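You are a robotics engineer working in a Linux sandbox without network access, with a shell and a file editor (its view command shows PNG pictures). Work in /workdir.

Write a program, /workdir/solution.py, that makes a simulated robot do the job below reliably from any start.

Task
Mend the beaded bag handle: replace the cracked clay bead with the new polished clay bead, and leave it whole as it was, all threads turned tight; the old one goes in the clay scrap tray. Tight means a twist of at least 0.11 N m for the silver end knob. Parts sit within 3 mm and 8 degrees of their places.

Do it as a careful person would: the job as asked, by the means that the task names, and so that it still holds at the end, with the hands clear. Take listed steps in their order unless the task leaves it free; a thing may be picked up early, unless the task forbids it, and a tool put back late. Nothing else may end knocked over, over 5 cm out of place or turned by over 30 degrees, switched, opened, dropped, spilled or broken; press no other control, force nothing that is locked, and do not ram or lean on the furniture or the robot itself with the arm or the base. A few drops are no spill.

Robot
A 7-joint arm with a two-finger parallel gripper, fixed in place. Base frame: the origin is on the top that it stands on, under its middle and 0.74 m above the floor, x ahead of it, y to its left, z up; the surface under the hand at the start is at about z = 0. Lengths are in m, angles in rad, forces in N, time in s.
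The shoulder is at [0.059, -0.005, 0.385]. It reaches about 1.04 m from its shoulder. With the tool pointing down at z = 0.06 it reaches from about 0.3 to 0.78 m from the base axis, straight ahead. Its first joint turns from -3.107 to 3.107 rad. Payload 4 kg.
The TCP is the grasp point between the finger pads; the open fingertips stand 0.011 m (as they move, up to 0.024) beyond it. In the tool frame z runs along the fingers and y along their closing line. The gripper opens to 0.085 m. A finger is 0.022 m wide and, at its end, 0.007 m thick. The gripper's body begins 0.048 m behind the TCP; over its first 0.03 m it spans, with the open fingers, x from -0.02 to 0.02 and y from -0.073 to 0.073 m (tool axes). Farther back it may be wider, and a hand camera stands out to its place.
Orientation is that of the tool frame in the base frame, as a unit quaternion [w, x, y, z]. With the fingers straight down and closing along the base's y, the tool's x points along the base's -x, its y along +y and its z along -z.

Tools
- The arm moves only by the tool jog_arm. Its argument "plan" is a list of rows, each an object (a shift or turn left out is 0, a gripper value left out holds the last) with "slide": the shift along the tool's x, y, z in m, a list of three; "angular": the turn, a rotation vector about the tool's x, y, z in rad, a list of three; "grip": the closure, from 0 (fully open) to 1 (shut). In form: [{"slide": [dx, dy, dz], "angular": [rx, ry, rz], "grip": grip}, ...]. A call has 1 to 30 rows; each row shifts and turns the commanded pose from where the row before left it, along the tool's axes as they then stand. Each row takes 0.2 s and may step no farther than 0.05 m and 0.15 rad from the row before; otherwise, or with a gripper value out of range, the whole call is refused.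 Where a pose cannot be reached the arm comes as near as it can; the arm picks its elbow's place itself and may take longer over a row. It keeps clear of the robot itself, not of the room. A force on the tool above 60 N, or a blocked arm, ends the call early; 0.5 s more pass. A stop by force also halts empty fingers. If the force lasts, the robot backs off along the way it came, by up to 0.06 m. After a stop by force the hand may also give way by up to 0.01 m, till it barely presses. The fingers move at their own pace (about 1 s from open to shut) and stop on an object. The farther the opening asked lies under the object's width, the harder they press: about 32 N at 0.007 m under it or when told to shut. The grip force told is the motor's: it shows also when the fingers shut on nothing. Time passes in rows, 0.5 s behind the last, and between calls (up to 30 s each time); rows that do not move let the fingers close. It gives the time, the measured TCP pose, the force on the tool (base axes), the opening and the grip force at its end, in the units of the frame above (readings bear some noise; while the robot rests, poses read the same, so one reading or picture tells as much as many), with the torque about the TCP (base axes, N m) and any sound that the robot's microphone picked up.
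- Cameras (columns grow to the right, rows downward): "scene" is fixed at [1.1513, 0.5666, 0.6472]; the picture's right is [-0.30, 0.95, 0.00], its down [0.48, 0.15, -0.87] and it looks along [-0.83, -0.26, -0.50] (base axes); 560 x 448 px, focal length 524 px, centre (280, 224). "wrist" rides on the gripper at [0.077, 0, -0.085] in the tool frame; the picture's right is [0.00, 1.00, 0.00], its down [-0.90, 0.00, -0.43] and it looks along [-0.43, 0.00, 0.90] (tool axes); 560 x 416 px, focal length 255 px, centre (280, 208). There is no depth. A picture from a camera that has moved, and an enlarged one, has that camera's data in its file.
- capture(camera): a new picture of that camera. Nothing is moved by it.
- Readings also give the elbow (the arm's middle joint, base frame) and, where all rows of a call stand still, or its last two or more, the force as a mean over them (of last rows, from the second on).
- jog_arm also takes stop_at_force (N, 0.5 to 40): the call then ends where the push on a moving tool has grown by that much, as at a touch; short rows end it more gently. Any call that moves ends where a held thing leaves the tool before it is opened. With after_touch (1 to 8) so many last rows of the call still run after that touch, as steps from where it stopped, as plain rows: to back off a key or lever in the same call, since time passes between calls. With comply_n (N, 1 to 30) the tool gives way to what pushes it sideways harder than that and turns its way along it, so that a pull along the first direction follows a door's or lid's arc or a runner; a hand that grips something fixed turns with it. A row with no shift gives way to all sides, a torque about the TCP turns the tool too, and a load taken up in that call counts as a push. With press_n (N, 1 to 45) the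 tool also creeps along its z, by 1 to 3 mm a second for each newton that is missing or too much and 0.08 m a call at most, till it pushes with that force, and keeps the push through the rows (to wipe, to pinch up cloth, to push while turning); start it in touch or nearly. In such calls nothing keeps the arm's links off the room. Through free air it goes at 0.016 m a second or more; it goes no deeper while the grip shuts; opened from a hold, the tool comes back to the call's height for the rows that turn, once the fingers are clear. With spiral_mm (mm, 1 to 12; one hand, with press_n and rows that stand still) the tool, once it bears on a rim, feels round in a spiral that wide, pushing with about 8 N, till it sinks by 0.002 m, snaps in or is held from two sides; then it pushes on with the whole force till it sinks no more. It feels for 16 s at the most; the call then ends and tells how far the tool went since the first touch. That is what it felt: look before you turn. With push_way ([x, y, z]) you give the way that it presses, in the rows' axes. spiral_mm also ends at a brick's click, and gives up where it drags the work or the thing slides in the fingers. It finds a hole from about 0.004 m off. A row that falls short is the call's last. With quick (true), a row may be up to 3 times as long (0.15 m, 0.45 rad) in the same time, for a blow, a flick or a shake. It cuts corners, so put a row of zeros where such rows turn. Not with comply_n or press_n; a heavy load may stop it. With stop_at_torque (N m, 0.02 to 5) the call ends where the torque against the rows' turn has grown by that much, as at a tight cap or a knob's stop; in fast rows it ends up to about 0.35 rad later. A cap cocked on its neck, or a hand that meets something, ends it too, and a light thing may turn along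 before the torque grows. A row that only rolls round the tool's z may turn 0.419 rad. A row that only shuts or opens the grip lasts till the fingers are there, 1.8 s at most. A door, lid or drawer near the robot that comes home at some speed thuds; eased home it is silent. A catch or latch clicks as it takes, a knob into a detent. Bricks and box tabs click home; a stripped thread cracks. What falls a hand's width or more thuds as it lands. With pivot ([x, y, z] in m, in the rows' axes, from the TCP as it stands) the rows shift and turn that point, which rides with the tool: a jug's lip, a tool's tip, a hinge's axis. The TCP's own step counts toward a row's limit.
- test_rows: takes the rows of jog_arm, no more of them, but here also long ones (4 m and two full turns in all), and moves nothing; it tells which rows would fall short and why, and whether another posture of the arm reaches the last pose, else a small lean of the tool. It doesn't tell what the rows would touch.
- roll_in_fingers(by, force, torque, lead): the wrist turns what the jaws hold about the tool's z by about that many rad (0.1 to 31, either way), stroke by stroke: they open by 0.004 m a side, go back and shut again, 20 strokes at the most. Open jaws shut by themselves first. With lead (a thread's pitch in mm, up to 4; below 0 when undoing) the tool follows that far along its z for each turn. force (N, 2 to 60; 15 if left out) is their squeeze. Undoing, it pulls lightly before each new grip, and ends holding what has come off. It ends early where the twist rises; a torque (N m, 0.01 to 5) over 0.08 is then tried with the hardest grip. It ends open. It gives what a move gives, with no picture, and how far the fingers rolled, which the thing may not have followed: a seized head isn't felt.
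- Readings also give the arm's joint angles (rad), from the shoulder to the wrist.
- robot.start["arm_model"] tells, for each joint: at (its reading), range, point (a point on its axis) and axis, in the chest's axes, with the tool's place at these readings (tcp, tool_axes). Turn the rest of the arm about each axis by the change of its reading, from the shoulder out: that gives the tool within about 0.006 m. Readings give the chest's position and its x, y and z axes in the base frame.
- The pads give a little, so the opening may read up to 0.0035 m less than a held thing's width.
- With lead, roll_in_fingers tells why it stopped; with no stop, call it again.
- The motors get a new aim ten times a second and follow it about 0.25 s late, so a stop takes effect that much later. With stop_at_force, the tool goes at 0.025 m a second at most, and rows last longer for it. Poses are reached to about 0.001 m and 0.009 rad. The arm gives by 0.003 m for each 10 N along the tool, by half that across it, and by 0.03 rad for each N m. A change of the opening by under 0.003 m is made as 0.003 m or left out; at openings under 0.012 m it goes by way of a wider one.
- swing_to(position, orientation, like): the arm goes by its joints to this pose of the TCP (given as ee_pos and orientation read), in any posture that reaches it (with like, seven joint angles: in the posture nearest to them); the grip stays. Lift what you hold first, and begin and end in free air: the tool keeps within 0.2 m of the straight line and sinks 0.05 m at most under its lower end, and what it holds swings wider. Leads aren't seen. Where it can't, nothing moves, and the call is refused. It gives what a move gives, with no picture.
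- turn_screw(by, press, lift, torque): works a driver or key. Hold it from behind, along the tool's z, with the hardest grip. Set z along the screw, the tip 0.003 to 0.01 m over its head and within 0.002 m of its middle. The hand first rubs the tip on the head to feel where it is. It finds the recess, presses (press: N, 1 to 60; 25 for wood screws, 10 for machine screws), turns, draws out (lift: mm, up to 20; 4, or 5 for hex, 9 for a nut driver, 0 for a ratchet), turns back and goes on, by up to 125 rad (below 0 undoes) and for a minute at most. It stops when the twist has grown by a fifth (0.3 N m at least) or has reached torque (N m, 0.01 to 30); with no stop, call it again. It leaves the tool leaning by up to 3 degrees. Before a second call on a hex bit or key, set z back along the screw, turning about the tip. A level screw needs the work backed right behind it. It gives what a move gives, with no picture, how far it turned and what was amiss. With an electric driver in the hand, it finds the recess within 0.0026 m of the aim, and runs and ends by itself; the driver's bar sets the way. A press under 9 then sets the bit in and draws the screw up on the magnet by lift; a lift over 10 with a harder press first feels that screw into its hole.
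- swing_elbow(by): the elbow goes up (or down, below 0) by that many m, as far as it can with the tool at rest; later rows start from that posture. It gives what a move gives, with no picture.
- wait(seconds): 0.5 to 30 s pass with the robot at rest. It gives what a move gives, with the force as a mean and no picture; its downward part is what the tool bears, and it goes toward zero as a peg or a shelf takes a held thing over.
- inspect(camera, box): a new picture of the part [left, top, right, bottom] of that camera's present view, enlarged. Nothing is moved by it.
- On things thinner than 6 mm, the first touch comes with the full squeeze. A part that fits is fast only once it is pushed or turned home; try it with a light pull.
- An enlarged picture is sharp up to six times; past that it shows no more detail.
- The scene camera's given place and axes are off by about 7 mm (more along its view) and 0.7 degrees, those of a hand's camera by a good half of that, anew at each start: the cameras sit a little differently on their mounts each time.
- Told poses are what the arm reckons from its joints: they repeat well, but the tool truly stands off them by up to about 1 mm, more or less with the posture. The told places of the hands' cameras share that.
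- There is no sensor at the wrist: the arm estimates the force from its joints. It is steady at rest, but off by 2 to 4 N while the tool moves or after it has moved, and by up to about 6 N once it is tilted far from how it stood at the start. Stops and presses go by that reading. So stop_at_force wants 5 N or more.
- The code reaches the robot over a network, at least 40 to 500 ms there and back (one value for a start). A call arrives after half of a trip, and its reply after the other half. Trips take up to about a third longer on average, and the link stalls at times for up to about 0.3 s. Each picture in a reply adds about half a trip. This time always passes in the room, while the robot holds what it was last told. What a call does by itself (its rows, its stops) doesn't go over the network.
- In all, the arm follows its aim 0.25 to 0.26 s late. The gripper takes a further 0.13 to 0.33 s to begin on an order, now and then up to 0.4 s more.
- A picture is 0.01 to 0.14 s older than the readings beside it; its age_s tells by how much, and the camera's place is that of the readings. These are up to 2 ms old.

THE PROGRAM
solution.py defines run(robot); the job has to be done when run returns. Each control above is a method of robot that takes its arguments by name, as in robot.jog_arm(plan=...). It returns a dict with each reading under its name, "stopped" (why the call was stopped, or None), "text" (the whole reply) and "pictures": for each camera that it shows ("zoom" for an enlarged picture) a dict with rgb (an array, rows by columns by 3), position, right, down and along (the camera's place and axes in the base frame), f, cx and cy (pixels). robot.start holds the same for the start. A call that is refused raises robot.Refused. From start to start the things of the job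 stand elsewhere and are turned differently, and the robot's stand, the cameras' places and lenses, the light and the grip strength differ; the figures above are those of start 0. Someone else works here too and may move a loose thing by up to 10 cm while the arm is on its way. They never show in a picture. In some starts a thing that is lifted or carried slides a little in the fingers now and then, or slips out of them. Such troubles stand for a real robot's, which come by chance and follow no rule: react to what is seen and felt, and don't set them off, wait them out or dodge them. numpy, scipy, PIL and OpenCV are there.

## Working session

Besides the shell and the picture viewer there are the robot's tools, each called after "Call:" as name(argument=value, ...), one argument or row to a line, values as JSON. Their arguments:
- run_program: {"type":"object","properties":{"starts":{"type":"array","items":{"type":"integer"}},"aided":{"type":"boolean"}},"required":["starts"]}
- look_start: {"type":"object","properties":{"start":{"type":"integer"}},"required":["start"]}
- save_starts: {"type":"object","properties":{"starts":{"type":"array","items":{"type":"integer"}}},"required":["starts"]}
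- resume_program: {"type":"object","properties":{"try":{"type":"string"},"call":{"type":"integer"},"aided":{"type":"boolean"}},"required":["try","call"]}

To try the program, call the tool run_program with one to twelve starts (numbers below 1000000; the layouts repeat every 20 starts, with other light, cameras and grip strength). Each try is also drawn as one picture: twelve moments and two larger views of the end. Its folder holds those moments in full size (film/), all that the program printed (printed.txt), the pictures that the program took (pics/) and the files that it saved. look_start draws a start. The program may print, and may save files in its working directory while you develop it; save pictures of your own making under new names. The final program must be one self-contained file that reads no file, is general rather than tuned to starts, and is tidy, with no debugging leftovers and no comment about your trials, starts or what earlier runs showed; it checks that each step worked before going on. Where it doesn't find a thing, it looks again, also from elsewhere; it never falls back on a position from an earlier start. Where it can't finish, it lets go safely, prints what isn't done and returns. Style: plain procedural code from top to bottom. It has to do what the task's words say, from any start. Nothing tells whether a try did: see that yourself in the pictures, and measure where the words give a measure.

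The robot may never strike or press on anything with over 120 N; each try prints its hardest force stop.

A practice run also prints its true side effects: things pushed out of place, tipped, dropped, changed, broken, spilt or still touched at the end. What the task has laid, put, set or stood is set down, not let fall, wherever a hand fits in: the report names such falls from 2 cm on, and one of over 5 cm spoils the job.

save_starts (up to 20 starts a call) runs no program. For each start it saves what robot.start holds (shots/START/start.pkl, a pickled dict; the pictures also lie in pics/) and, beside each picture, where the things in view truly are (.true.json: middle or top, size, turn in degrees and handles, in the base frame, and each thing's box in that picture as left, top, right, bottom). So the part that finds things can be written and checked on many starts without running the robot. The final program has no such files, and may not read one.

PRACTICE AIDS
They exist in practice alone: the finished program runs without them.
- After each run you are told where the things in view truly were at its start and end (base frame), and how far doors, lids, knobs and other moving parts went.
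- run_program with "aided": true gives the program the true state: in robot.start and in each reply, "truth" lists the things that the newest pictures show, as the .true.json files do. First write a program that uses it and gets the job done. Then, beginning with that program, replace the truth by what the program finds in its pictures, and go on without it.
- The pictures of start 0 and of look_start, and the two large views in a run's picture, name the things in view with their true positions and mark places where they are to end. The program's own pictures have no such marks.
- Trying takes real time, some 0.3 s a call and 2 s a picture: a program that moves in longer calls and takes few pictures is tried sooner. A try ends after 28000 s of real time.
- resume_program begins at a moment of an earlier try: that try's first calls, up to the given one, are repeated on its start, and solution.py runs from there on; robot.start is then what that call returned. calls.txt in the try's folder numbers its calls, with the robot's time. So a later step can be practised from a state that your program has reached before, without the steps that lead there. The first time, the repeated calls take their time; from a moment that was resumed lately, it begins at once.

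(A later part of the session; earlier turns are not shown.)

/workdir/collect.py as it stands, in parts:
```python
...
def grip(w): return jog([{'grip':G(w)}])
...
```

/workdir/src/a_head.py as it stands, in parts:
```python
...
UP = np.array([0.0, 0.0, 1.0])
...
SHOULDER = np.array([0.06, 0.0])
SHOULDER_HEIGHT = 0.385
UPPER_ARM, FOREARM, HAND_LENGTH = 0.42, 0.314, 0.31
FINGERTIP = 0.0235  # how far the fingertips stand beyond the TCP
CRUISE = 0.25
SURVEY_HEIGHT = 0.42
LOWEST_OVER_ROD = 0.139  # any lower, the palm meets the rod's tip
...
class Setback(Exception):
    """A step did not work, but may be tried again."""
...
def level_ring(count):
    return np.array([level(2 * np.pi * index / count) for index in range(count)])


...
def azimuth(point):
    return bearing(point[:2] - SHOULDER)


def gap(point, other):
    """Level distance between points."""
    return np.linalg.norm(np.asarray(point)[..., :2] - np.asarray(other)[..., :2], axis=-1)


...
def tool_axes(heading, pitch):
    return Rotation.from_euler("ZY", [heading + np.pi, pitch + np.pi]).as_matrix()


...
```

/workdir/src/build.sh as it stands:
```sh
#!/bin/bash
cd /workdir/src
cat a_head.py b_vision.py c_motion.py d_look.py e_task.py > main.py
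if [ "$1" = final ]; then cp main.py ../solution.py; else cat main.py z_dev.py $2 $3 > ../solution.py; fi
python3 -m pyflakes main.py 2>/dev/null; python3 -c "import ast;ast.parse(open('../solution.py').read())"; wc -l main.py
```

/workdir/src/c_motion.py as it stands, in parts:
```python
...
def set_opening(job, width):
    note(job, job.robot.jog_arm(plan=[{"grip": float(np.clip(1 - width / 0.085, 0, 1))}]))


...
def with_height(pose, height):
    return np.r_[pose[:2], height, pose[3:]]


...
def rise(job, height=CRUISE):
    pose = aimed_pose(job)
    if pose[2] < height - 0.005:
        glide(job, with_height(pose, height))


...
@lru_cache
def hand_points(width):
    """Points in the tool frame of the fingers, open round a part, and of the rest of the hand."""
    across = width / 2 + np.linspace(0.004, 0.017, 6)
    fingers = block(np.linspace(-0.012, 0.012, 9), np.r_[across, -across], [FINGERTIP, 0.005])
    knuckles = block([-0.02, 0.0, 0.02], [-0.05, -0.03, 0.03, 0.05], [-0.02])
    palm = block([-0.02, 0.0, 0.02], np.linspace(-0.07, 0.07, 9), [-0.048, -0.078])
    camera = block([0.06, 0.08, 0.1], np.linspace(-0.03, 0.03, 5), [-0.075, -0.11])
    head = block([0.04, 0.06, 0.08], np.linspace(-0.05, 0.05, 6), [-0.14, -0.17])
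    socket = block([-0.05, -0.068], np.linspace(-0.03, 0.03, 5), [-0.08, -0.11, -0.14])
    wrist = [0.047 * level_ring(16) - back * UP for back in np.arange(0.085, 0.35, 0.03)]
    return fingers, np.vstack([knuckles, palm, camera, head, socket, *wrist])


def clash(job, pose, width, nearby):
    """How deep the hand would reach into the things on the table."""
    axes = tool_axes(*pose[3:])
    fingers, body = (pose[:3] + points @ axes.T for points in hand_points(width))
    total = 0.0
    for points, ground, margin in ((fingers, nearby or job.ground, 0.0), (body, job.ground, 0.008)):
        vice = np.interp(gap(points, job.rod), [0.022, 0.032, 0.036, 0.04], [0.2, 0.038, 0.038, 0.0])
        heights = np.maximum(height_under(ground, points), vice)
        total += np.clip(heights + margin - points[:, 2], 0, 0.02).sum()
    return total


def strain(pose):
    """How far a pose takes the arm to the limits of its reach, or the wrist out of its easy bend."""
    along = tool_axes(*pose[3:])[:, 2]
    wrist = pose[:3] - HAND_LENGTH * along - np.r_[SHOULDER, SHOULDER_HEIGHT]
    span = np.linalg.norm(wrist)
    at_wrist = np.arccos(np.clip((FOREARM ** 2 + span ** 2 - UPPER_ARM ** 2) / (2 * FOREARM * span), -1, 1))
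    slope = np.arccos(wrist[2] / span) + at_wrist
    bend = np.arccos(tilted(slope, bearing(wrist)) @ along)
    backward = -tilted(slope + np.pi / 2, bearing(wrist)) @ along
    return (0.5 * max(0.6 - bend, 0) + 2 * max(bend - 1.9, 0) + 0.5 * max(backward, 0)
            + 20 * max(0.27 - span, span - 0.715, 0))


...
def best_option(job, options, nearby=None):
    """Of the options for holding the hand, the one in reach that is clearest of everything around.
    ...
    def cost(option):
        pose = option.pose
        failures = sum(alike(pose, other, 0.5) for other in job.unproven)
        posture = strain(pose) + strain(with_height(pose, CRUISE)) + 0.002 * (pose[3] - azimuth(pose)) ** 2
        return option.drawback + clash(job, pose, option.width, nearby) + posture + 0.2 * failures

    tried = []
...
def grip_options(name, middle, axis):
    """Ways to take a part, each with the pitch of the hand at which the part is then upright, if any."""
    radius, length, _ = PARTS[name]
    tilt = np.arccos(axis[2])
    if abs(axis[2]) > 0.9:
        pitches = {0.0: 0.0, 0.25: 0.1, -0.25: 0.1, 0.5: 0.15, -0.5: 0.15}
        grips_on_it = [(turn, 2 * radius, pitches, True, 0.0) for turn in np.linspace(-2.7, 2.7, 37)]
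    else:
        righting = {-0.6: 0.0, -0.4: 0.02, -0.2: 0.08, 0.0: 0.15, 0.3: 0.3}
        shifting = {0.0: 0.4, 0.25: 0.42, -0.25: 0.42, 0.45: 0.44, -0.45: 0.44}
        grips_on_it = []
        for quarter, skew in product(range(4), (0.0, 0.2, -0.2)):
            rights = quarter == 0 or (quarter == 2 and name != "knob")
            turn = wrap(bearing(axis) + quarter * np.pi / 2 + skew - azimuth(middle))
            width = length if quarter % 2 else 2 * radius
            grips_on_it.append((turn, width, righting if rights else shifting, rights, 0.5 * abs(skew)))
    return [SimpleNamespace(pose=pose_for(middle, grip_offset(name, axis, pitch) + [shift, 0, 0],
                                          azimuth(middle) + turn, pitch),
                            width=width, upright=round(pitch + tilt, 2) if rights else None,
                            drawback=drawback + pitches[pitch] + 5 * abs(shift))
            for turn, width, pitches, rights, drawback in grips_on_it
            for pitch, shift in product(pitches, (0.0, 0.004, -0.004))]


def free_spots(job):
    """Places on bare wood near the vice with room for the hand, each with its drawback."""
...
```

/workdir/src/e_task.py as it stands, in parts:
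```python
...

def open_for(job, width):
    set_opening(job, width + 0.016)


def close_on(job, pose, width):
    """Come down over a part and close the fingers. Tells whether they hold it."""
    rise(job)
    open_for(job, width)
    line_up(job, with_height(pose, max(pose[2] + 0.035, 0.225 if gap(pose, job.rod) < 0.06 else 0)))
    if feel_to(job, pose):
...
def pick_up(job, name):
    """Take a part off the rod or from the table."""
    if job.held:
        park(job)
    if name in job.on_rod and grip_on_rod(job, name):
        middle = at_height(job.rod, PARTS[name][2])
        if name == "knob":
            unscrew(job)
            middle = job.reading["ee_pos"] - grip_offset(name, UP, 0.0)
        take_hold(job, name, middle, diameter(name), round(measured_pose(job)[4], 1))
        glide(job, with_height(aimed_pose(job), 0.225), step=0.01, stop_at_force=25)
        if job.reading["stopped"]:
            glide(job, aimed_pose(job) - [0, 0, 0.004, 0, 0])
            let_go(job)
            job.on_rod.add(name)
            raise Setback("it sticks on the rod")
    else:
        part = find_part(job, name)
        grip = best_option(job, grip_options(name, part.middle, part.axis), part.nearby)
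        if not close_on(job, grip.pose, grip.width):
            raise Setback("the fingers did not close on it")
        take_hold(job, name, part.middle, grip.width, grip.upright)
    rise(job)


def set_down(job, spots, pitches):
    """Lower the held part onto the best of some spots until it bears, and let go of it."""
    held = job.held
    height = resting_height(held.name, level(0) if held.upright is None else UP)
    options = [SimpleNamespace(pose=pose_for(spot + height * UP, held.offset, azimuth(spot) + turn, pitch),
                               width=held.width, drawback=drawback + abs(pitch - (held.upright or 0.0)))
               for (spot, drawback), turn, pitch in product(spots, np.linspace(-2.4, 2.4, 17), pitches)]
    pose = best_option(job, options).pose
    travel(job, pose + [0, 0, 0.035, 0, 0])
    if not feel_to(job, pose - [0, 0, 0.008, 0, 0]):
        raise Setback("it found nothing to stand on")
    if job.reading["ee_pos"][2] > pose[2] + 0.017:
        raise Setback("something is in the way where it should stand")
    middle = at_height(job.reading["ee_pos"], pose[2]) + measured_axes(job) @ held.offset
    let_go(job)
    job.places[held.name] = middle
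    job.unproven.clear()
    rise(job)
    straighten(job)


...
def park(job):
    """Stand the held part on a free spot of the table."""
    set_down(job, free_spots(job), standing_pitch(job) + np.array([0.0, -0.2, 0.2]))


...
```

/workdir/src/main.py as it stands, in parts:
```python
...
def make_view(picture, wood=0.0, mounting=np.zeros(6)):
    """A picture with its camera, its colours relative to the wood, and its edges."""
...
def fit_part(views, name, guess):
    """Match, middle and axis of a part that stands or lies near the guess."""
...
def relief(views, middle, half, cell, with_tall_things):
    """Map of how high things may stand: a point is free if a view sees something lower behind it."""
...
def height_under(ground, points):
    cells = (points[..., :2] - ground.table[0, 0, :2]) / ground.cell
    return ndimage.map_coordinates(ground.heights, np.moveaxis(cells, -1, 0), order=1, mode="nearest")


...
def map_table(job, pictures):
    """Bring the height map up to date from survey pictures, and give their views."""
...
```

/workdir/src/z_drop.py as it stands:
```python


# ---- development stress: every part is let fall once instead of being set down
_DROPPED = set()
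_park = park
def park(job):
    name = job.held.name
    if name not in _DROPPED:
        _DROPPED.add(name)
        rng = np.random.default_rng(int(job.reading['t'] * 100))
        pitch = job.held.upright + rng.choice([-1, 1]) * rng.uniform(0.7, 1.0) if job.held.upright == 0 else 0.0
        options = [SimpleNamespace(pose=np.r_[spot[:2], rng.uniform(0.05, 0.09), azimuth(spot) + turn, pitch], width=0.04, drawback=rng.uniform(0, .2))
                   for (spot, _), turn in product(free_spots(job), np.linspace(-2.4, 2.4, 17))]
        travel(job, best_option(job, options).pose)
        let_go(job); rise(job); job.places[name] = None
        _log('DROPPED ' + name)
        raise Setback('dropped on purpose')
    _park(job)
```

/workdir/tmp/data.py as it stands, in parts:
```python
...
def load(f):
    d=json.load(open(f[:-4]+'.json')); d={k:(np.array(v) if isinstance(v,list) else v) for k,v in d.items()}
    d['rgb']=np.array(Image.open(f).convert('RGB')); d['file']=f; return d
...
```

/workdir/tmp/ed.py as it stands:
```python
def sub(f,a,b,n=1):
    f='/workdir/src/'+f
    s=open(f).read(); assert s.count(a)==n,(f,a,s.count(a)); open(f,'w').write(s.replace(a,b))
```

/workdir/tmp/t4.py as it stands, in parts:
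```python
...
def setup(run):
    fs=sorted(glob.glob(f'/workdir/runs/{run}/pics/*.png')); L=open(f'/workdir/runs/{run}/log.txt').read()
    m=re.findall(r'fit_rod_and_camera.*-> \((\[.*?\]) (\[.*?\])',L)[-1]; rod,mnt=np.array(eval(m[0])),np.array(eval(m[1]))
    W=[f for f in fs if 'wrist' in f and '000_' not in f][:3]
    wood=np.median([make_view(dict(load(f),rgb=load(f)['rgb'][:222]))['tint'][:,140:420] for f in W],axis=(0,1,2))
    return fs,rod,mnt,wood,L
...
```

View /workdir/tmp/a.png

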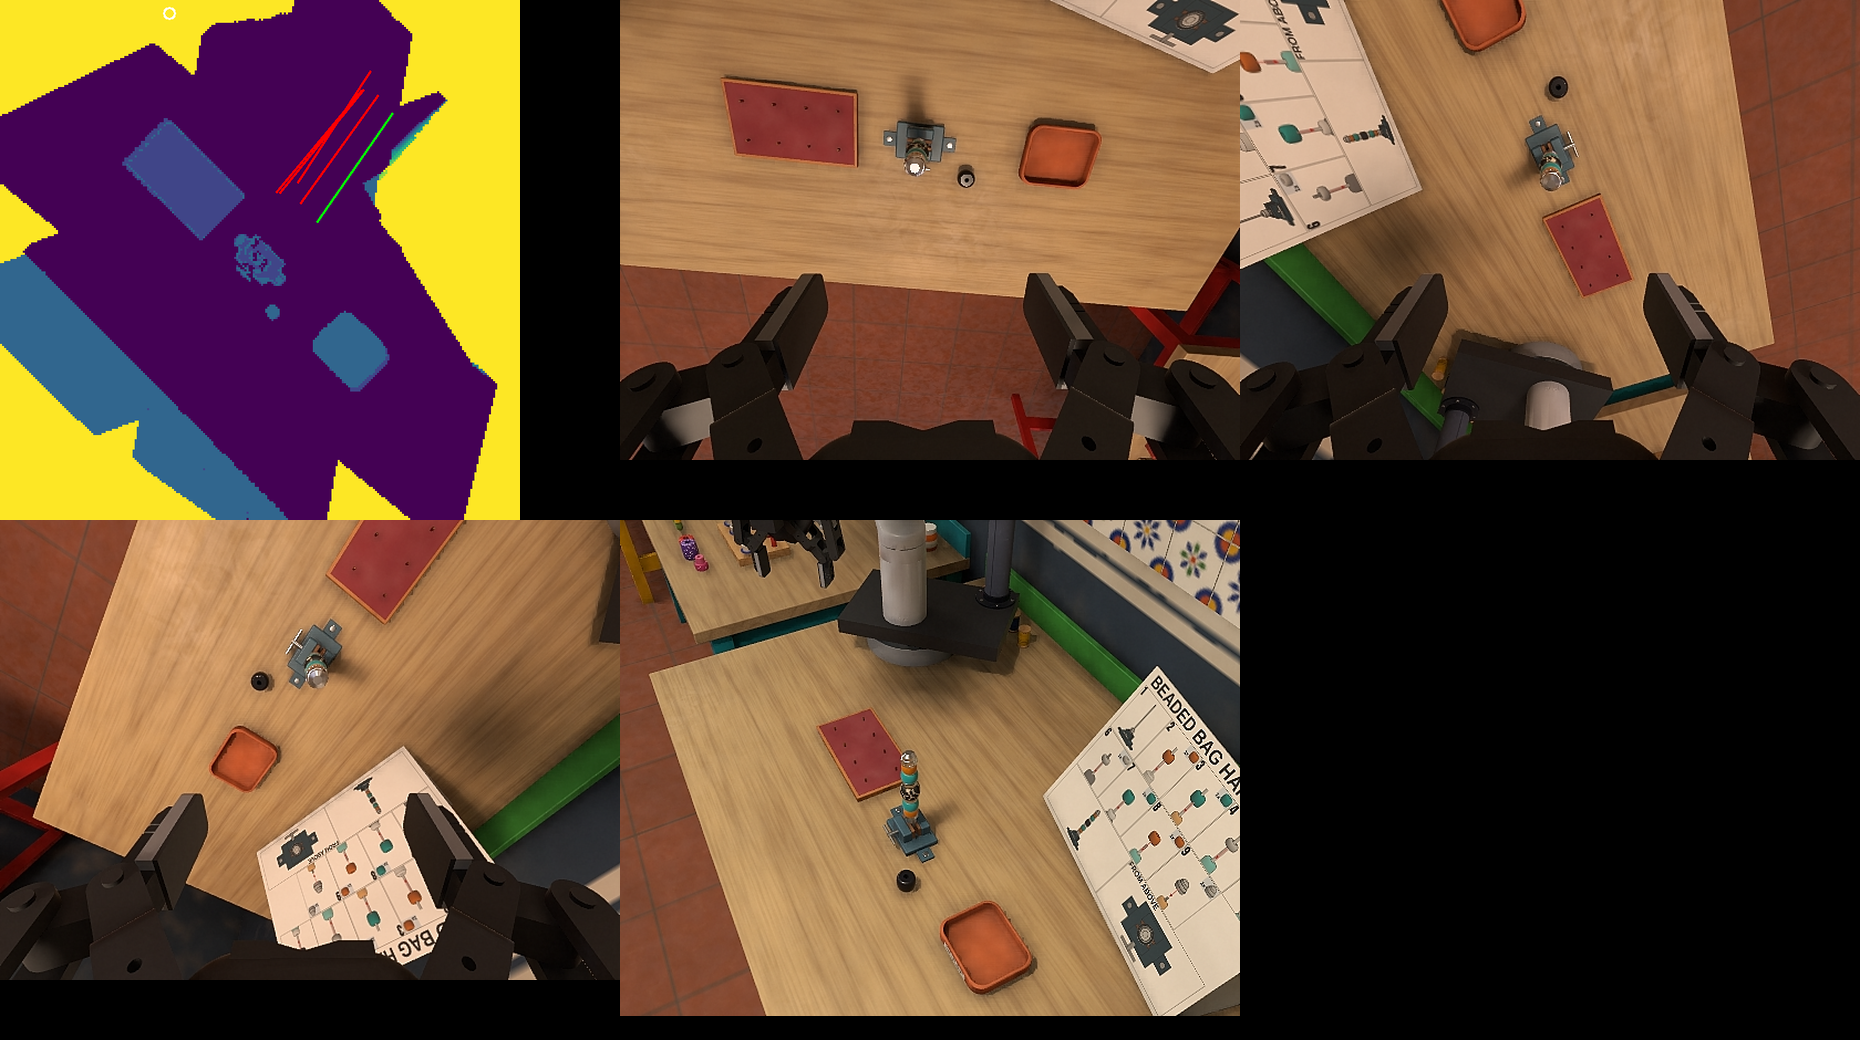

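```bash
cd /workdir/tmp; cp -r ../src src_bak2; python3 - <<'E'
from ed import sub
sub('c_motion.py','''def hand_points(width):
    """Points in the tool frame of the fingers, open round a part, and of the rest of the hand."""
    across = width / 2 + np.linspace(0.004, 0.017, 6)
''','''def hand_points(width, slack):
    """Points in the tool frame of the fingers, open round a part, and of the rest of the hand."""
    across = width / 2 + np.linspace(slack / 4, slack / 2 + 0.009, 6)
''')
sub('c_motion.py','''def clash(job, pose, width, nearby):
    """How deep the hand would reach into the things on the table."""
    axes = tool_axes(*pose[3:])
    fingers, body = (pose[:3] + points @ axes.T for points in hand_points(width))
''','''def clash(job, option, nearby):
    """How deep the hand would reach into the things on the table."""
    axes = tool_axes(*option.pose[3:])
    fingers, body = (option.pose[:3] + points @ axes.T for points in hand_points(option.width, option.slack))
''')
sub('c_motion.py','''def strain(pose):
    """How far a pose takes the arm to the limits of its reach, or the wrist out of its easy bend."""
    along = tool_axes(*pose[3:])[:, 2]
    wrist = pose[:3] - HAND_LENGTH * along - np.r_[SHOULDER, SHOULDER_HEIGHT]
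''','''def wrist_place(pose):
    return pose[:3] - HAND_LENGTH * tool_axes(*pose[3:])[:, 2]


def crowding(job, pose):
    """How much tall things hem in the forearm when the hand leans."""
    around = wrist_place(pose) + np.vstack([0.1 * level_ring(12), 0.18 * level_ring(12)])
    return max(abs(pose[4]) - 0.4, 0) * np.mean(height_under(job.ground, around) > 0.2)


def strain(pose):
    """How far a pose takes the arm to the limits of its reach, or a leaning wrist out of its easy bend."""
    along = tool_axes(*pose[3:])[:, 2]
    wrist = wrist_place(pose) - np.r_[SHOULDER, SHOULDER_HEIGHT]
''')
sub('c_motion.py','''    return (0.5 * max(0.6 - bend, 0) + 2 * max(bend - 1.9, 0) + 0.5 * max(backward, 0)
            + 20 * max(0.27 - span, span - 0.715, 0))
''','''    awkward = 0.5 * max(0.6 - bend, 0) + 2 * max(bend - 1.9, 0) + 0.5 * max(backward, 0)
    return (awkward if pose[4] else 0.0) + 20 * max(0.27 - span, span - 0.715, 0)
''')
sub('c_motion.py','''        return option.drawback + clash(job, pose, option.width, nearby) + posture + 0.2 * failures
''','''        return option.drawback + clash(job, option, nearby) + crowding(job, pose) + posture + 0.2 * failures
''')
sub('c_motion.py','''                            width=width, upright=round(pitch + tilt, 2) if rights else None,
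                            drawback=drawback + pitches[pitch] + 5 * abs(shift))
            for turn, width, pitches, rights, drawback in grips_on_it
            for pitch, shift in product(pitches, (0.0, 0.004, -0.004))]
''','''                            width=width, slack=slack, upright=round(pitch + tilt, 2) if rights else None,
                            drawback=drawback + pitches[pitch] + 5 * abs(shift) + 6 * (SLACK - slack))
            for turn, width, pitches, rights, drawback in grips_on_it
            for pitch, shift, slack in product(pitches, (0.0, 0.004, -0.004), (SLACK, LEAST_SLACK))]
''')
sub('a_head.py','''CRUISE = 0.25
''','''SLACK, LEAST_SLACK = 0.016, 0.006  # how much wider than a part the fingers open
CRUISE = 0.25
''')
sub('e_task.py','''def open_for(job, width):
    set_opening(job, width + 0.016)


def close_on(job, pose, width):
    """Come down over a part and close the fingers. Tells whether they hold it."""
    rise(job)
    open_for(job, width)
''','''def open_for(job, width, slack=SLACK):
    set_opening(job, width + slack)


def close_on(job, pose, width, slack=SLACK):
    """Come down over a part and close the fingers. Tells whether they hold it."""
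    rise(job)
    open_for(job, width, slack)
''')
sub('e_task.py','''        open_for(job, width)
        return False''','''        open_for(job, width, slack)
        return False''')
sub('e_task.py','close_on(job, grip.pose, grip.width):','close_on(job, grip.pose, grip.width, grip.slack):')
sub('e_task.py','''                               width=held.width, drawback=drawback + abs(pitch - (held.upright or 0.0)))
''','''                               width=held.width, slack=SLACK, drawback=drawback + abs(pitch - (held.upright or 0.0)))
''')
sub('z_drop.py','width=0.04, drawback','width=0.04, slack=0.016, drawback')
E
../src/build.sh; cat > t16.py <<'E'
from t4 import *
import t4
t4.in_reach=lambda job,pose:True
def show(o): p=o.pose; print('  p',p.round(3),'r %.2f turn %.2f w %.3f slack %s up %s strain %.2f %.2f crowd %.2f'%(gap(p,SHOULDER),p[3]-azimuth(p),o.width,getattr(o,'slack','-'),getattr(o,'upright','-'),strain(p),strain(with_height(p,.25)),crowding(job,p)))
def mk(run):
    fs,rod,mnt,wood,L=setup(run)
    fs=sorted(fs,key=lambda f:int(f.split('/')[-1].split('_')[0]))
    W=[f for f in fs if 'wrist' in f and '000_' not in f]
    job=SimpleNamespace(rod=rod,wood=wood,mounting=mnt,ground=None,places={},unproven=[])
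    map_table(job,[dict(load(f),rgb=load(f)['rgb'][:222]) for f in W[:3]]); return job,fs
def travel(job,pose): show(SimpleNamespace(pose=pose,width=0)); raise Setback()
t4.travel=travel
for run in ['016_start12','016_start14','016_start18','016_start13','016_start7']:
    job,fs=mk(run); print(run,job.rod)
    for up in (0.0,0.97,1.42):
        job.unproven=[]
        job.held=SimpleNamespace(name='amber bead',offset=np.array([0,0,.015]),width=.024,upright=up)
        try: park(job)
        except Setback: pass
    m=free_spots(job)[0][0]+[0,0,.008]; t=time.time(); job.unproven=[]
    show(best_option(job,grip_options('amber bead',m,UP))); print('  %.1f s'%(time.time()-t))
job,fs=mk('016_start13')
V=[make_view(load(f),job.wood,job.mounting) for f in [f for f in fs if 'zoom' in f][-10:-8]]
match,middle,axis=fit_part(V,'spacer',np.array([.158,-.414,.005])); print(match,middle)
nearby=relief(V,middle,.05,.001,False); nearby.heights[gap(nearby.table,middle)<.0154]=0; nearby.heights=ndimage.maximum_filter(nearby.heights,3)
for k in range(5): o=best_option(job,grip_options('spacer',middle,axis),nearby); show(o); print(clash(job,o,nearby))
E
python3 t16.py
```

```text
1205 main.py
016_start12 [0.5336 0.1732 0.    ]
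  p [0.438 0.245 0.058 0.576 0.   ] r 0.45 turn 0.00 w 0.000 slack - up - strain 0.00 0.00 crowd 0.00
  p [0.635 0.101 0.051 1.394 0.97 ] r 0.58 turn 1.22 w 0.000 slack - up - strain 0.00 0.00 crowd 0.02
  p [0.635 0.101 0.051 1.394 1.   ] r 0.58 turn 1.22 w 0.000 slack - up - strain 0.00 0.00 crowd 0.02
  p [0.438 0.245 0.026 0.576 0.   ] r 0.45 turn 0.00 w 0.024 slack 0.016 up 0.0 strain 0.00 0.00 crowd 0.00
  0.4 s
016_start14 [ 0.2064 -0.5508  0.    ]
  p [ 0.278 -0.455  0.058 -1.123  0.   ] r 0.50 turn 0.00 w 0.000 slack - up - strain 0.00 0.00 crowd 0.00
  p [ 0.219 -0.433  0.051 -3.343  0.97 ] r 0.46 turn -2.12 w 0.000 slack - up - strain 0.00 0.00 crowd 0.00
  p [ 0.219 -0.433  0.051 -3.343  1.   ] r 0.46 turn -2.12 w 0.000 slack - up - strain 0.00 0.00 crowd 0.00
  p [ 0.206 -0.431  0.026 -0.943  0.   ] r 0.45 turn 0.30 w 0.024 slack 0.016 up 0.0 strain 0.00 0.00 crowd 0.00
  0.4 s
016_start18 [0.2045 0.5004 0.    ]
  p [0.117 0.42  0.058 1.437 0.   ] r 0.42 turn 0.00 w 0.000 slack - up - strain 0.00 0.00 crowd 0.00
  p [0.089 0.407 0.051 3.03  0.97 ] r 0.41 turn 1.53 w 0.000 slack - up - strain 0.00 0.00 crowd 0.00
  p [0.089 0.407 0.051 3.03  1.   ] r 0.41 turn 1.53 w 0.000 slack - up - strain 0.00 0.00 crowd 0.00
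  p [0.117 0.42  0.026 1.437 0.   ] r 0.42 turn 0.00 w 0.024 slack 0.016 up 0.0 strain 0.00 0.00 crowd 0.00
  0.4 s
016_start13 [ 0.1026 -0.3911  0.    ]
  p [ 0.175 -0.487  0.058 -1.34   0.   ] r 0.50 turn 0.00 w 0.000 slack - up - strain 0.00 0.00 crowd 0.00
  p [ 0.091 -0.508  0.051 -0.288  0.97 ] r 0.51 turn 1.22 w 0.000 slack - up - strain 0.00 0.00 crowd 0.00
  p [ 0.09  -0.508  0.051 -0.288  1.   ] r 0.51 turn 1.22 w 0.000 slack - up - strain 0.00 0.00 crowd 0.00
  p [ 0.175 -0.487  0.026 -1.34   0.   ] r 0.50 turn 0.00 w 0.024 slack 0.016 up 0.0 strain 0.00 0.00 crowd 0.00
  0.4 s
016_start7 [0.2052 0.5501 0.    ]
  p [0.301 0.478 0.058 1.104 0.   ] r 0.54 turn 0.00 w 0.000 slack - up - strain 0.00 0.00 crowd 0.00
  p [0.31  0.574 0.051 2.378 0.97 ] r 0.63 turn 1.22 w 0.000 slack - up - strain 0.00 0.00 crowd 0.02
  p [0.31  0.573 0.051 2.378 1.   ] r 0.63 turn 1.22 w 0.000 slack - up - strain 0.00 0.00 crowd 0.02
  p [0.301 0.478 0.026 1.104 0.   ] r 0.54 turn 0.00 w 0.024 slack 0.016 up 0.0 strain 0.00 0.00 crowd 0.00
  0.4 s
0.5997989703939576 [ 0.15801966 -0.41266256  0.00586156]
  p [ 0.167 -0.415  0.026 -0.288 -0.25 ] r 0.43 turn 1.03 w 0.023 slack 0.006 up -0.25 strain 0.01 0.00 crowd 0.00
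0.27639846528608925
  p [ 0.172 -0.415  0.023 -0.138 -0.5  ] r 0.43 turn 1.17 w 0.023 slack 0.006 up -0.5 strain 0.00 0.00 crowd 0.01
0.2831964589530175
  p [ 0.172 -0.415  0.023 -3.288  0.5  ] r 0.43 turn -1.98 w 0.023 slack 0.006 up 0.5 strain 0.00 0.00 crowd 0.01
0.3300866756194939
  p [ 0.167 -0.415  0.026 -3.438  0.25 ] r 0.43 turn -2.12 w 0.023 slack 0.006 up 0.25 strain 0.01 0.00 crowd 0.00
0.46627100376861735
  p [ 0.167 -0.415  0.026 -0.288 -0.25 ] r 0.43 turn 1.03 w 0.023 slack 0.006 up -0.25 strain 0.01 0.00 crowd 0.00
0.27639846528608925
```

Call:
run_program(
  starts=[40,41,42,43,44,45,46,47,48,49],
)

```text
start 40: the program ran to its end; ended at 915 s after 314 calls; force stops 0; side effects: none; picture: runs/017_start40/film.png
truly, at the start (base frame, m): amber bead middle [0.393, 0.315, 0.064], turned 45.0 degrees; turquoise bead middle [0.393, 0.315, 0.082], turned 45.0 degrees; silver spacer bead middle [0.393, 0.315, 0.097], turned 45.0 degrees; polished clay bead middle [0.182, 0.397, 0.013], turned -14.0 degrees; silver spacer bead middle [0.393, 0.315, 0.134], turned 45.0 degrees; turquoise bead middle [0.393, 0.315, 0.15], turned 45.0 degrees; amber bead middle [0.393, 0.315, 0.168], turned 45.0 degrees; silver end knob middle [0.393, 0.315, 0.187], turned 45.0 degrees; cracked clay bead middle [0.393, 0.315, 0.116], turned 45.0 degrees; handle scrap top [0.562, 0.484, 0.005], turned 45.0 degrees
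truly, at the end (base frame, m): amber bead middle [0.392, 0.315, 0.064], turned 45.0 degrees; turquoise bead middle [0.392, 0.315, 0.082], turned 45.0 degrees; silver spacer bead middle [0.392, 0.315, 0.097], turned 45.0 degrees; polished clay bead middle [0.393, 0.314, 0.116], turned 15.0 degrees; silver spacer bead middle [0.393, 0.315, 0.134], turned 44.0 degrees; turquoise bead middle [0.393, 0.315, 0.15], turned 44.0 degrees; amber bead middle [0.392, 0.315, 0.168], turned 39.0 degrees; silver end knob middle [0.393, 0.315, 0.187], turned -37.0 degrees; cracked clay bead middle [0.558, 0.488, 0.018], turned -6.0 degrees; handle scrap top [0.562, 0.484, 0.005], turned 45.0 degrees; clay scrap tray middle [0.562, 0.484, 0.013], turned 45.0 degrees; leaflet middle [0.341, 0.636, 0.133], turned 31.0 degrees; bead board middle [0.15, 0.263, 0.011], turned 17.0 degrees
The amber bead: the fingers did not close on it.
The handle is mended and tight, and the cracked bead lies in the scrap tray.

start 41: the program ran to its end; ended at 937 s after 311 calls; force stops 0; side effects: none; picture: runs/017_start41/film.png
truly, at the start (base frame, m): amber bead middle [0.5, -0.155, 0.064], turned 0.0 degrees; turquoise bead middle [0.5, -0.155, 0.082], turned 0.0 degrees; silver spacer bead middle [0.5, -0.155, 0.097], turned 0.0 degrees; polished clay bead middle [0.538, -0.154, 0.025], turned 170.0 degrees; silver spacer bead middle [0.5, -0.155, 0.134], turned 0.0 degrees; turquoise bead middle [0.5, -0.155, 0.15], turned 0.0 degrees; amber bead middle [0.5, -0.155, 0.168], turned 0.0 degrees; silver end knob middle [0.5, -0.155, 0.187], turned 0.0 degrees; cracked clay bead middle [0.5, -0.155, 0.116], turned 0.0 degrees; handle scrap top [0.74, -0.155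, 0.005], turned 0.0 degrees
truly, at the end (base frame, m): amber bead middle [0.5, -0.155, 0.064], turned 0.0 degrees; turquoise bead middle [0.5, -0.155, 0.082], turned 0.0 degrees; silver spacer bead middle [0.5, -0.155, 0.097], turned 0.0 degrees; polished clay bead middle [0.5, -0.155, 0.116], turned 88.0 degrees; silver spacer bead middle [0.501, -0.155, 0.134], turned 0.0 degrees; turquoise bead middle [0.5, -0.155, 0.15], turned 0.0 degrees; amber bead middle [0.501, -0.155, 0.168], turned 0.0 degrees; silver end knob middle [0.5, -0.155, 0.187], turned -81.0 degrees; cracked clay bead middle [0.739, -0.156, 0.018], turned 58.0 degrees; handle scrap top [0.74, -0.155, 0.005], turned 0.0 degrees; leaflet middle [0.614, 0.094, 0.133], turned 6.0 degrees; bead board middle [0.29, -0.15, 0.011], turned 0.0 degrees; clay scrap tray middle [0.74, -0.155, 0.013], turned 0.0 degrees
The handle is mended and tight, and the cracked bead lies in the scrap tray.

start 42: the program ran to its end; ended at 839 s after 284 calls; force stops 0; side effects: none; picture: runs/017_start42/film.png
truly, at the start (base frame, m): amber bead middle [0.205, 0.55, 0.064], turned 90.0 degrees; turquoise bead middle [0.205, 0.55, 0.082], turned 90.0 degrees; silver spacer bead middle [0.205, 0.55, 0.097], turned 90.0 degrees; polished clay bead middle [0.321, 0.455, 0.013], turned -102.0 degrees; silver spacer bead middle [0.205, 0.55, 0.134], turned 90.0 degrees; turquoise bead middle [0.205, 0.55, 0.15], turned 90.0 degrees; amber bead middle [0.205, 0.55, 0.168], turned 90.0 degrees; silver end knob middle [0.205, 0.55, 0.187], turned 90.0 degrees; cracked clay bead middle [0.205, 0.55, 0.116], turned 90.0 degrees; handle scrap top [0.205, 0.79, 0.005], turned 90.0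 degrees
truly, at the end (base frame, m): amber bead middle [0.205, 0.55, 0.064], turned 90.0 degrees; turquoise bead middle [0.205, 0.55, 0.082], turned 90.0 degrees; silver spacer bead middle [0.205, 0.55, 0.097], turned 90.0 degrees; polished clay bead middle [0.204, 0.55, 0.116], turned -91.0 degrees; silver spacer bead middle [0.205, 0.551, 0.134], turned 90.0 degrees; turquoise bead middle [0.205, 0.551, 0.15], turned 84.0 degrees; amber bead middle [0.205, 0.55, 0.168], turned 84.0 degrees; silver end knob middle [0.205, 0.55, 0.187], turned 7.0 degrees; cracked clay bead middle [0.203, 0.789, 0.018], turned 94.0 degrees; handle scrap top [0.205, 0.79, 0.005], turned 90.0 degrees; bead board middle [0.2, 0.34, 0.011], turned 90.0 degrees; clay scrap tray middle [0.205, 0.79, 0.013], turned 90.0 degrees
The handle is mended and tight, and the cracked bead lies in the scrap tray.

start 43: the program ran to its end; ended at 826 s after 287 calls; force stops 0; side effects: none; picture: runs/017_start43/film.png
truly, at the start (base frame, m): amber bead middle [0.251, 0.527, 0.064], turned 45.0 degrees; turquoise bead middle [0.251, 0.527, 0.082], turned 45.0 degrees; polished clay bead middle [0.349, 0.517, 0.013], turned 33.0 degrees; silver spacer bead middle [0.251, 0.527, 0.134], turned 45.0 degrees; turquoise bead middle [0.251, 0.527, 0.15], turned 45.0 degrees; amber bead middle [0.251, 0.527, 0.168], turned 45.0 degrees; silver end knob middle [0.251, 0.527, 0.187], turned 45.0 degrees; cracked clay bead middle [0.251, 0.527, 0.116], turned 45.0 degrees; handle scrap top [0.421, 0.696, 0.005], turned 45.0 degrees; bead board middle [0.099, 0.382, 0.011], turned 45.0 degrees
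truly, at the end (base frame, m): amber bead middle [0.251, 0.527, 0.064], turned 45.0 degrees; turquoise bead middle [0.251, 0.527, 0.082], turned 45.0 degrees; polished clay bead middle [0.251, 0.527, 0.116], turned 51.0 degrees; silver spacer bead middle [0.252, 0.527, 0.134], turned 45.0 degrees; turquoise bead middle [0.252, 0.527, 0.15], turned 44.0 degrees; amber bead middle [0.252, 0.527, 0.168], turned 45.0 degrees; silver end knob middle [0.251, 0.527, 0.187], turned -46.0 degrees; cracked clay bead middle [0.415, 0.702, 0.018], turned 55.0 degrees; handle scrap top [0.421, 0.696, 0.005], turned 45.0 degrees; bead board middle [0.099, 0.382, 0.011], turned 45.0 degrees; clay scrap tray middle [0.421, 0.696, 0.013], turned 45.0 degrees; leaflet middle [0.128, 0.814, 0.133], turned 53.0 degrees
The handle is mended and tight, and the cracked bead lies in the scrap tray.

start 44: the program ran to its end; ended at 859 s after 286 calls; force stops 0; side effects: none; picture: runs/017_start44/film.png
truly, at the start (base frame, m): amber bead middle [0.5, 0.145, 0.064], turned 0.0 degrees; turquoise bead middle [0.5, 0.145, 0.082], turned 0.0 degrees; silver spacer bead middle [0.5, 0.145, 0.097], turned 0.0 degrees; polished clay bead middle [0.445, 0.196, 0.013], turned -117.0 degrees; silver spacer bead middle [0.5, 0.145, 0.134], turned 0.0 degrees; turquoise bead middle [0.5, 0.145, 0.15], turned 0.0 degrees; amber bead middle [0.5, 0.145, 0.168], turned 0.0 degrees; silver end knob middle [0.5, 0.145, 0.187], turned 0.0 degrees; cracked clay bead middle [0.5, 0.145, 0.116], turned 0.0 degrees; handle scrap top [0.74, 0.145, 0.005], turned 0.0 degrees
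truly, at the end (base frame, m): amber bead middle [0.5, 0.145, 0.064], turned 0.0 degrees; turquoise bead middle [0.5, 0.145, 0.082], turned 0.0 degrees; silver spacer bead middle [0.5, 0.145, 0.097], turned 0.0 degrees; polished clay bead middle [0.5, 0.145, 0.116], turned 162.0 degrees; silver spacer bead middle [0.5, 0.145, 0.134], turned 0.0 degrees; turquoise bead middle [0.5, 0.145, 0.15], turned -6.0 degrees; amber bead middle [0.5, 0.146, 0.168], turned -17.0 degrees; silver end knob middle [0.5, 0.145, 0.187], turned -86.0 degrees; cracked clay bead middle [0.738, 0.146, 0.018], turned -57.0 degrees; handle scrap top [0.74, 0.145, 0.005], turned 0.0 degrees; bead board middle [0.29, 0.15, 0.011], turned 0.0 degrees; clay scrap tray middle [0.74, 0.145, 0.013], turned 0.0 degrees; leaflet middle [0.746, 0.357, 0.133], turned -14.0 degrees
The handle is mended and tight, and the cracked bead lies in the scrap tray.

start 45: the program ran to its end; ended at 929 s after 311 calls; force stops 0; side effects: none; picture: runs/017_start45/film.png
truly, at the start (base frame, m): amber bead middle [0.155, 0.55, 0.064], turned 90.0 degrees; turquoise bead middle [0.155, 0.55, 0.082], turned 90.0 degrees; silver spacer bead middle [0.155, 0.55, 0.097], turned 90.0 degrees; polished clay bead middle [0.279, 0.44, 0.013], turned 13.0 degrees; silver spacer bead middle [0.155, 0.55, 0.134], turned 90.0 degrees; turquoise bead middle [0.155, 0.55, 0.15], turned 90.0 degrees; amber bead middle [0.155, 0.55, 0.168], turned 90.0 degrees; silver end knob middle [0.155, 0.55, 0.187], turned 90.0 degrees; cracked clay bead middle [0.155, 0.55, 0.116], turned 90.0 degrees; handle scrap top [0.155, 0.79, 0.005], turned 90.0 degrees
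truly, at the end (base frame, m): amber bead middle [0.155, 0.55, 0.064], turned 90.0 degrees; turquoise bead middle [0.155, 0.55, 0.082], turned 90.0 degrees; silver spacer bead middle [0.155, 0.55, 0.097], turned 90.0 degrees; polished clay bead middle [0.155, 0.55, 0.116], turned 37.0 degrees; silver spacer bead middle [0.155, 0.55, 0.134], turned 81.0 degrees; turquoise bead middle [0.155, 0.55, 0.15], turned -16.0 degrees; amber bead middle [0.155, 0.55, 0.168], turned 89.0 degrees; silver end knob middle [0.155, 0.55, 0.187], turned 0.0 degrees; cracked clay bead middle [0.143, 0.789, 0.018], turned 70.0 degrees; handle scrap top [0.154, 0.79, 0.005], turned 90.0 degrees; leaflet middle [-0.093, 0.672, 0.133], turned 100.0 degrees; clay scrap tray middle [0.154, 0.79, 0.013], turned 90.0 degrees; bead board middle [0.256, 0.31, 0.011], turned 65.0 degrees
The turquoise bead: it slipped out of the fingers.
The handle is mended and tight, and the cracked bead lies in the scrap tray.

start 46: the program ran to its end; ended at 880 s after 282 calls; force stops 0; side effects: none; picture: runs/017_start46/film.png
truly, at the start (base frame, m): amber bead middle [0.205, 0.45, 0.064], turned 90.0 degrees; turquoise bead middle [0.205, 0.45, 0.082], turned 90.0 degrees; silver spacer bead middle [0.205, 0.45, 0.097], turned 90.0 degrees; polished clay bead middle [0.148, 0.51, 0.013], turned 117.0 degrees; silver spacer bead middle [0.205, 0.45, 0.134], turned 90.0 degrees; turquoise bead middle [0.205, 0.45, 0.15], turned 90.0 degrees; amber bead middle [0.205, 0.45, 0.168], turned 90.0 degrees; silver end knob middle [0.205, 0.45, 0.187], turned 90.0 degrees; cracked clay bead middle [0.205, 0.45, 0.116], turned 90.0 degrees; handle scrap top [0.205, 0.69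, 0.005], turned 90.0 degrees
truly, at the end (base frame, m): amber bead middle [0.205, 0.45, 0.064], turned 90.0 degrees; turquoise bead middle [0.205, 0.45, 0.082], turned 90.0 degrees; silver spacer bead middle [0.205, 0.45, 0.097], turned 90.0 degrees; polished clay bead middle [0.205, 0.45, 0.116], turned 109.0 degrees; silver spacer bead middle [0.204, 0.45, 0.134], turned 87.0 degrees; turquoise bead middle [0.205, 0.451, 0.15], turned 96.0 degrees; amber bead middle [0.204, 0.45, 0.168], turned 90.0 degrees; silver end knob middle [0.205, 0.45, 0.187], turned 9.0 degrees; cracked clay bead middle [0.205, 0.689, 0.018], turned 146.0 degrees; handle scrap top [0.205, 0.69, 0.005], turned 90.0 degrees; bead board middle [0.2, 0.24, 0.011], turned 90.0 degrees; clay scrap tray middle [0.205, 0.69, 0.013], turned 90.0 degrees
The handle is mended and tight, and the cracked bead lies in the scrap tray.

start 47: the program ran to its end; ended at 866 s after 286 calls; force stops 0; side effects: none; picture: runs/017_start47/film.png
truly, at the start (base frame, m): amber bead middle [0.205, 0.55, 0.064], turned 90.0 degrees; turquoise bead middle [0.205, 0.55, 0.082], turned 90.0 degrees; silver spacer bead middle [0.205, 0.55, 0.097], turned 90.0 degrees; polished clay bead middle [0.192, 0.635, 0.013], turned 73.0 degrees; silver spacer bead middle [0.205, 0.55, 0.134], turned 90.0 degrees; turquoise bead middle [0.205, 0.55, 0.15], turned 90.0 degrees; amber bead middle [0.205, 0.55, 0.168], turned 90.0 degrees; silver end knob middle [0.205, 0.55, 0.187], turned 90.0 degrees; cracked clay bead middle [0.205, 0.55, 0.116], turned 90.0 degrees; handle scrap top [0.205, 0.79, 0.005], turned 90.0 degrees; leaflet middle [-0.101, 0.726, 0.133], turned 104.0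 degrees; bead board middle [0.2, 0.34, 0.011], turned 90.0 degrees
truly, at the end (base frame, m): amber bead middle [0.205, 0.55, 0.064], turned 90.0 degrees; turquoise bead middle [0.205, 0.55, 0.082], turned 90.0 degrees; silver spacer bead middle [0.205, 0.55, 0.097], turned 90.0 degrees; polished clay bead middle [0.205, 0.55, 0.116], turned 4.0 degrees; silver spacer bead middle [0.205, 0.551, 0.134], turned 90.0 degrees; turquoise bead middle [0.205, 0.55, 0.15], turned 90.0 degrees; amber bead middle [0.205, 0.551, 0.168], turned 91.0 degrees; silver end knob middle [0.205, 0.55, 0.187], turned 7.0 degrees; cracked clay bead middle [0.195, 0.789, 0.018], turned 95.0 degrees; handle scrap top [0.205, 0.79, 0.005], turned 90.0 degrees; bead board middle [0.2, 0.34, 0.011], turned 90.0 degrees; leaflet middle [-0.101, 0.726, 0.133], turned 104.0 degrees; clay scrap tray middle [0.205, 0.79, 0.013], turned 90.0 degrees
The handle is mended and tight, and the cracked bead lies in the scrap tray.

start 48: the program ran to its end; ended at 888 s after 318 calls; force stops 0; side effects: none; picture: runs/017_start48/film.png
truly, at the start (base frame, m): amber bead middle [0.322, 0.456, 0.064], turned 45.0 degrees; turquoise bead middle [0.322, 0.456, 0.082], turned 45.0 degrees; silver spacer bead middle [0.322, 0.456, 0.097], turned 45.0 degrees; polished clay bead middle [0.294, 0.292, 0.025], turned 166.0 degrees; silver spacer bead middle [0.322, 0.456, 0.134], turned 45.0 degrees; turquoise bead middle [0.322, 0.456, 0.15], turned 45.0 degrees; amber bead middle [0.322, 0.456, 0.168], turned 45.0 degrees; silver end knob middle [0.322, 0.456, 0.187], turned 45.0 degrees; cracked clay bead middle [0.322, 0.456, 0.116], turned 45.0 degrees; handle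 scrap top [0.492, 0.626, 0.005], turned 45.0 degrees
truly, at the end (base frame, m): amber bead middle [0.322, 0.456, 0.064], turned 45.0 degrees; turquoise bead middle [0.322, 0.456, 0.082], turned 45.0 degrees; silver spacer bead middle [0.322, 0.456, 0.097], turned 45.0 degrees; polished clay bead middle [0.322, 0.456, 0.116], turned -156.0 degrees; silver spacer bead middle [0.322, 0.456, 0.134], turned 46.0 degrees; turquoise bead middle [0.322, 0.456, 0.15], turned 56.0 degrees; amber bead middle [0.322, 0.456, 0.168], turned 63.0 degrees; silver end knob middle [0.322, 0.456, 0.187], turned -31.0 degrees; cracked clay bead middle [0.488, 0.631, 0.018], turned 7.0 degrees; handle scrap top [0.492, 0.626, 0.005], turned 45.0 degrees; leaflet middle [0.235, 0.71, 0.133], turned 61.0 degrees; clay scrap tray middle [0.492, 0.626, 0.013], turned 45.0 degrees; bead board middle [0.259, 0.221, 0.011], turned 28.0 degrees
The amber bead: the fingers did not close on it.
The handle is mended and tight, and the cracked bead lies in the scrap tray.

start 49: the program ran to its end; ended at 934 s after 288 calls; force stops 0; side effects: none; picture: runs/017_start49/film.png
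truly, at the start (base frame, m): amber bead middle [0.322, 0.385, 0.064], turned 45.0 degrees; turquoise bead middle [0.322, 0.385, 0.082], turned 45.0 degrees; silver spacer bead middle [0.322, 0.385, 0.097], turned 45.0 degrees; polished clay bead middle [0.087, 0.318, 0.025], turned 44.0 degrees; silver spacer bead middle [0.322, 0.385, 0.134], turned 45.0 degrees; turquoise bead middle [0.322, 0.385, 0.15], turned 45.0 degrees; amber bead middle [0.322, 0.385, 0.168], turned 45.0 degrees; silver end knob middle [0.322, 0.385, 0.187], turned 45.0 degrees; cracked clay bead middle [0.322, 0.385, 0.116], turned 45.0 degrees; handle scrap top [0.492, 0.555, 0.005], turned 45.0 degrees
truly, at the end (base frame, m): amber bead middle [0.322, 0.385, 0.064], turned 45.0 degrees; turquoise bead middle [0.322, 0.385, 0.082], turned 45.0 degrees; silver spacer bead middle [0.322, 0.385, 0.097], turned 45.0 degrees; polished clay bead middle [0.322, 0.386, 0.116], turned -50.0 degrees; silver spacer bead middle [0.322, 0.386, 0.134], turned 48.0 degrees; turquoise bead middle [0.322, 0.385, 0.15], turned 55.0 degrees; amber bead middle [0.321, 0.385, 0.168], turned 53.0 degrees; silver end knob middle [0.322, 0.385, 0.187], turned -24.0 degrees; cracked clay bead middle [0.486, 0.561, 0.018], turned 0.0 degrees; handle scrap top [0.492, 0.555, 0.005], turned 45.0 degrees; leaflet middle [0.247, 0.626, 0.133], turned 50.0 degrees; clay scrap tray middle [0.492, 0.555, 0.013], turned 45.0 degrees; bead board middle [0.133, 0.239, 0.011], turned 80.0 degrees
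The handle is mended and tight, and the cracked bead lies in the scrap tray.
```

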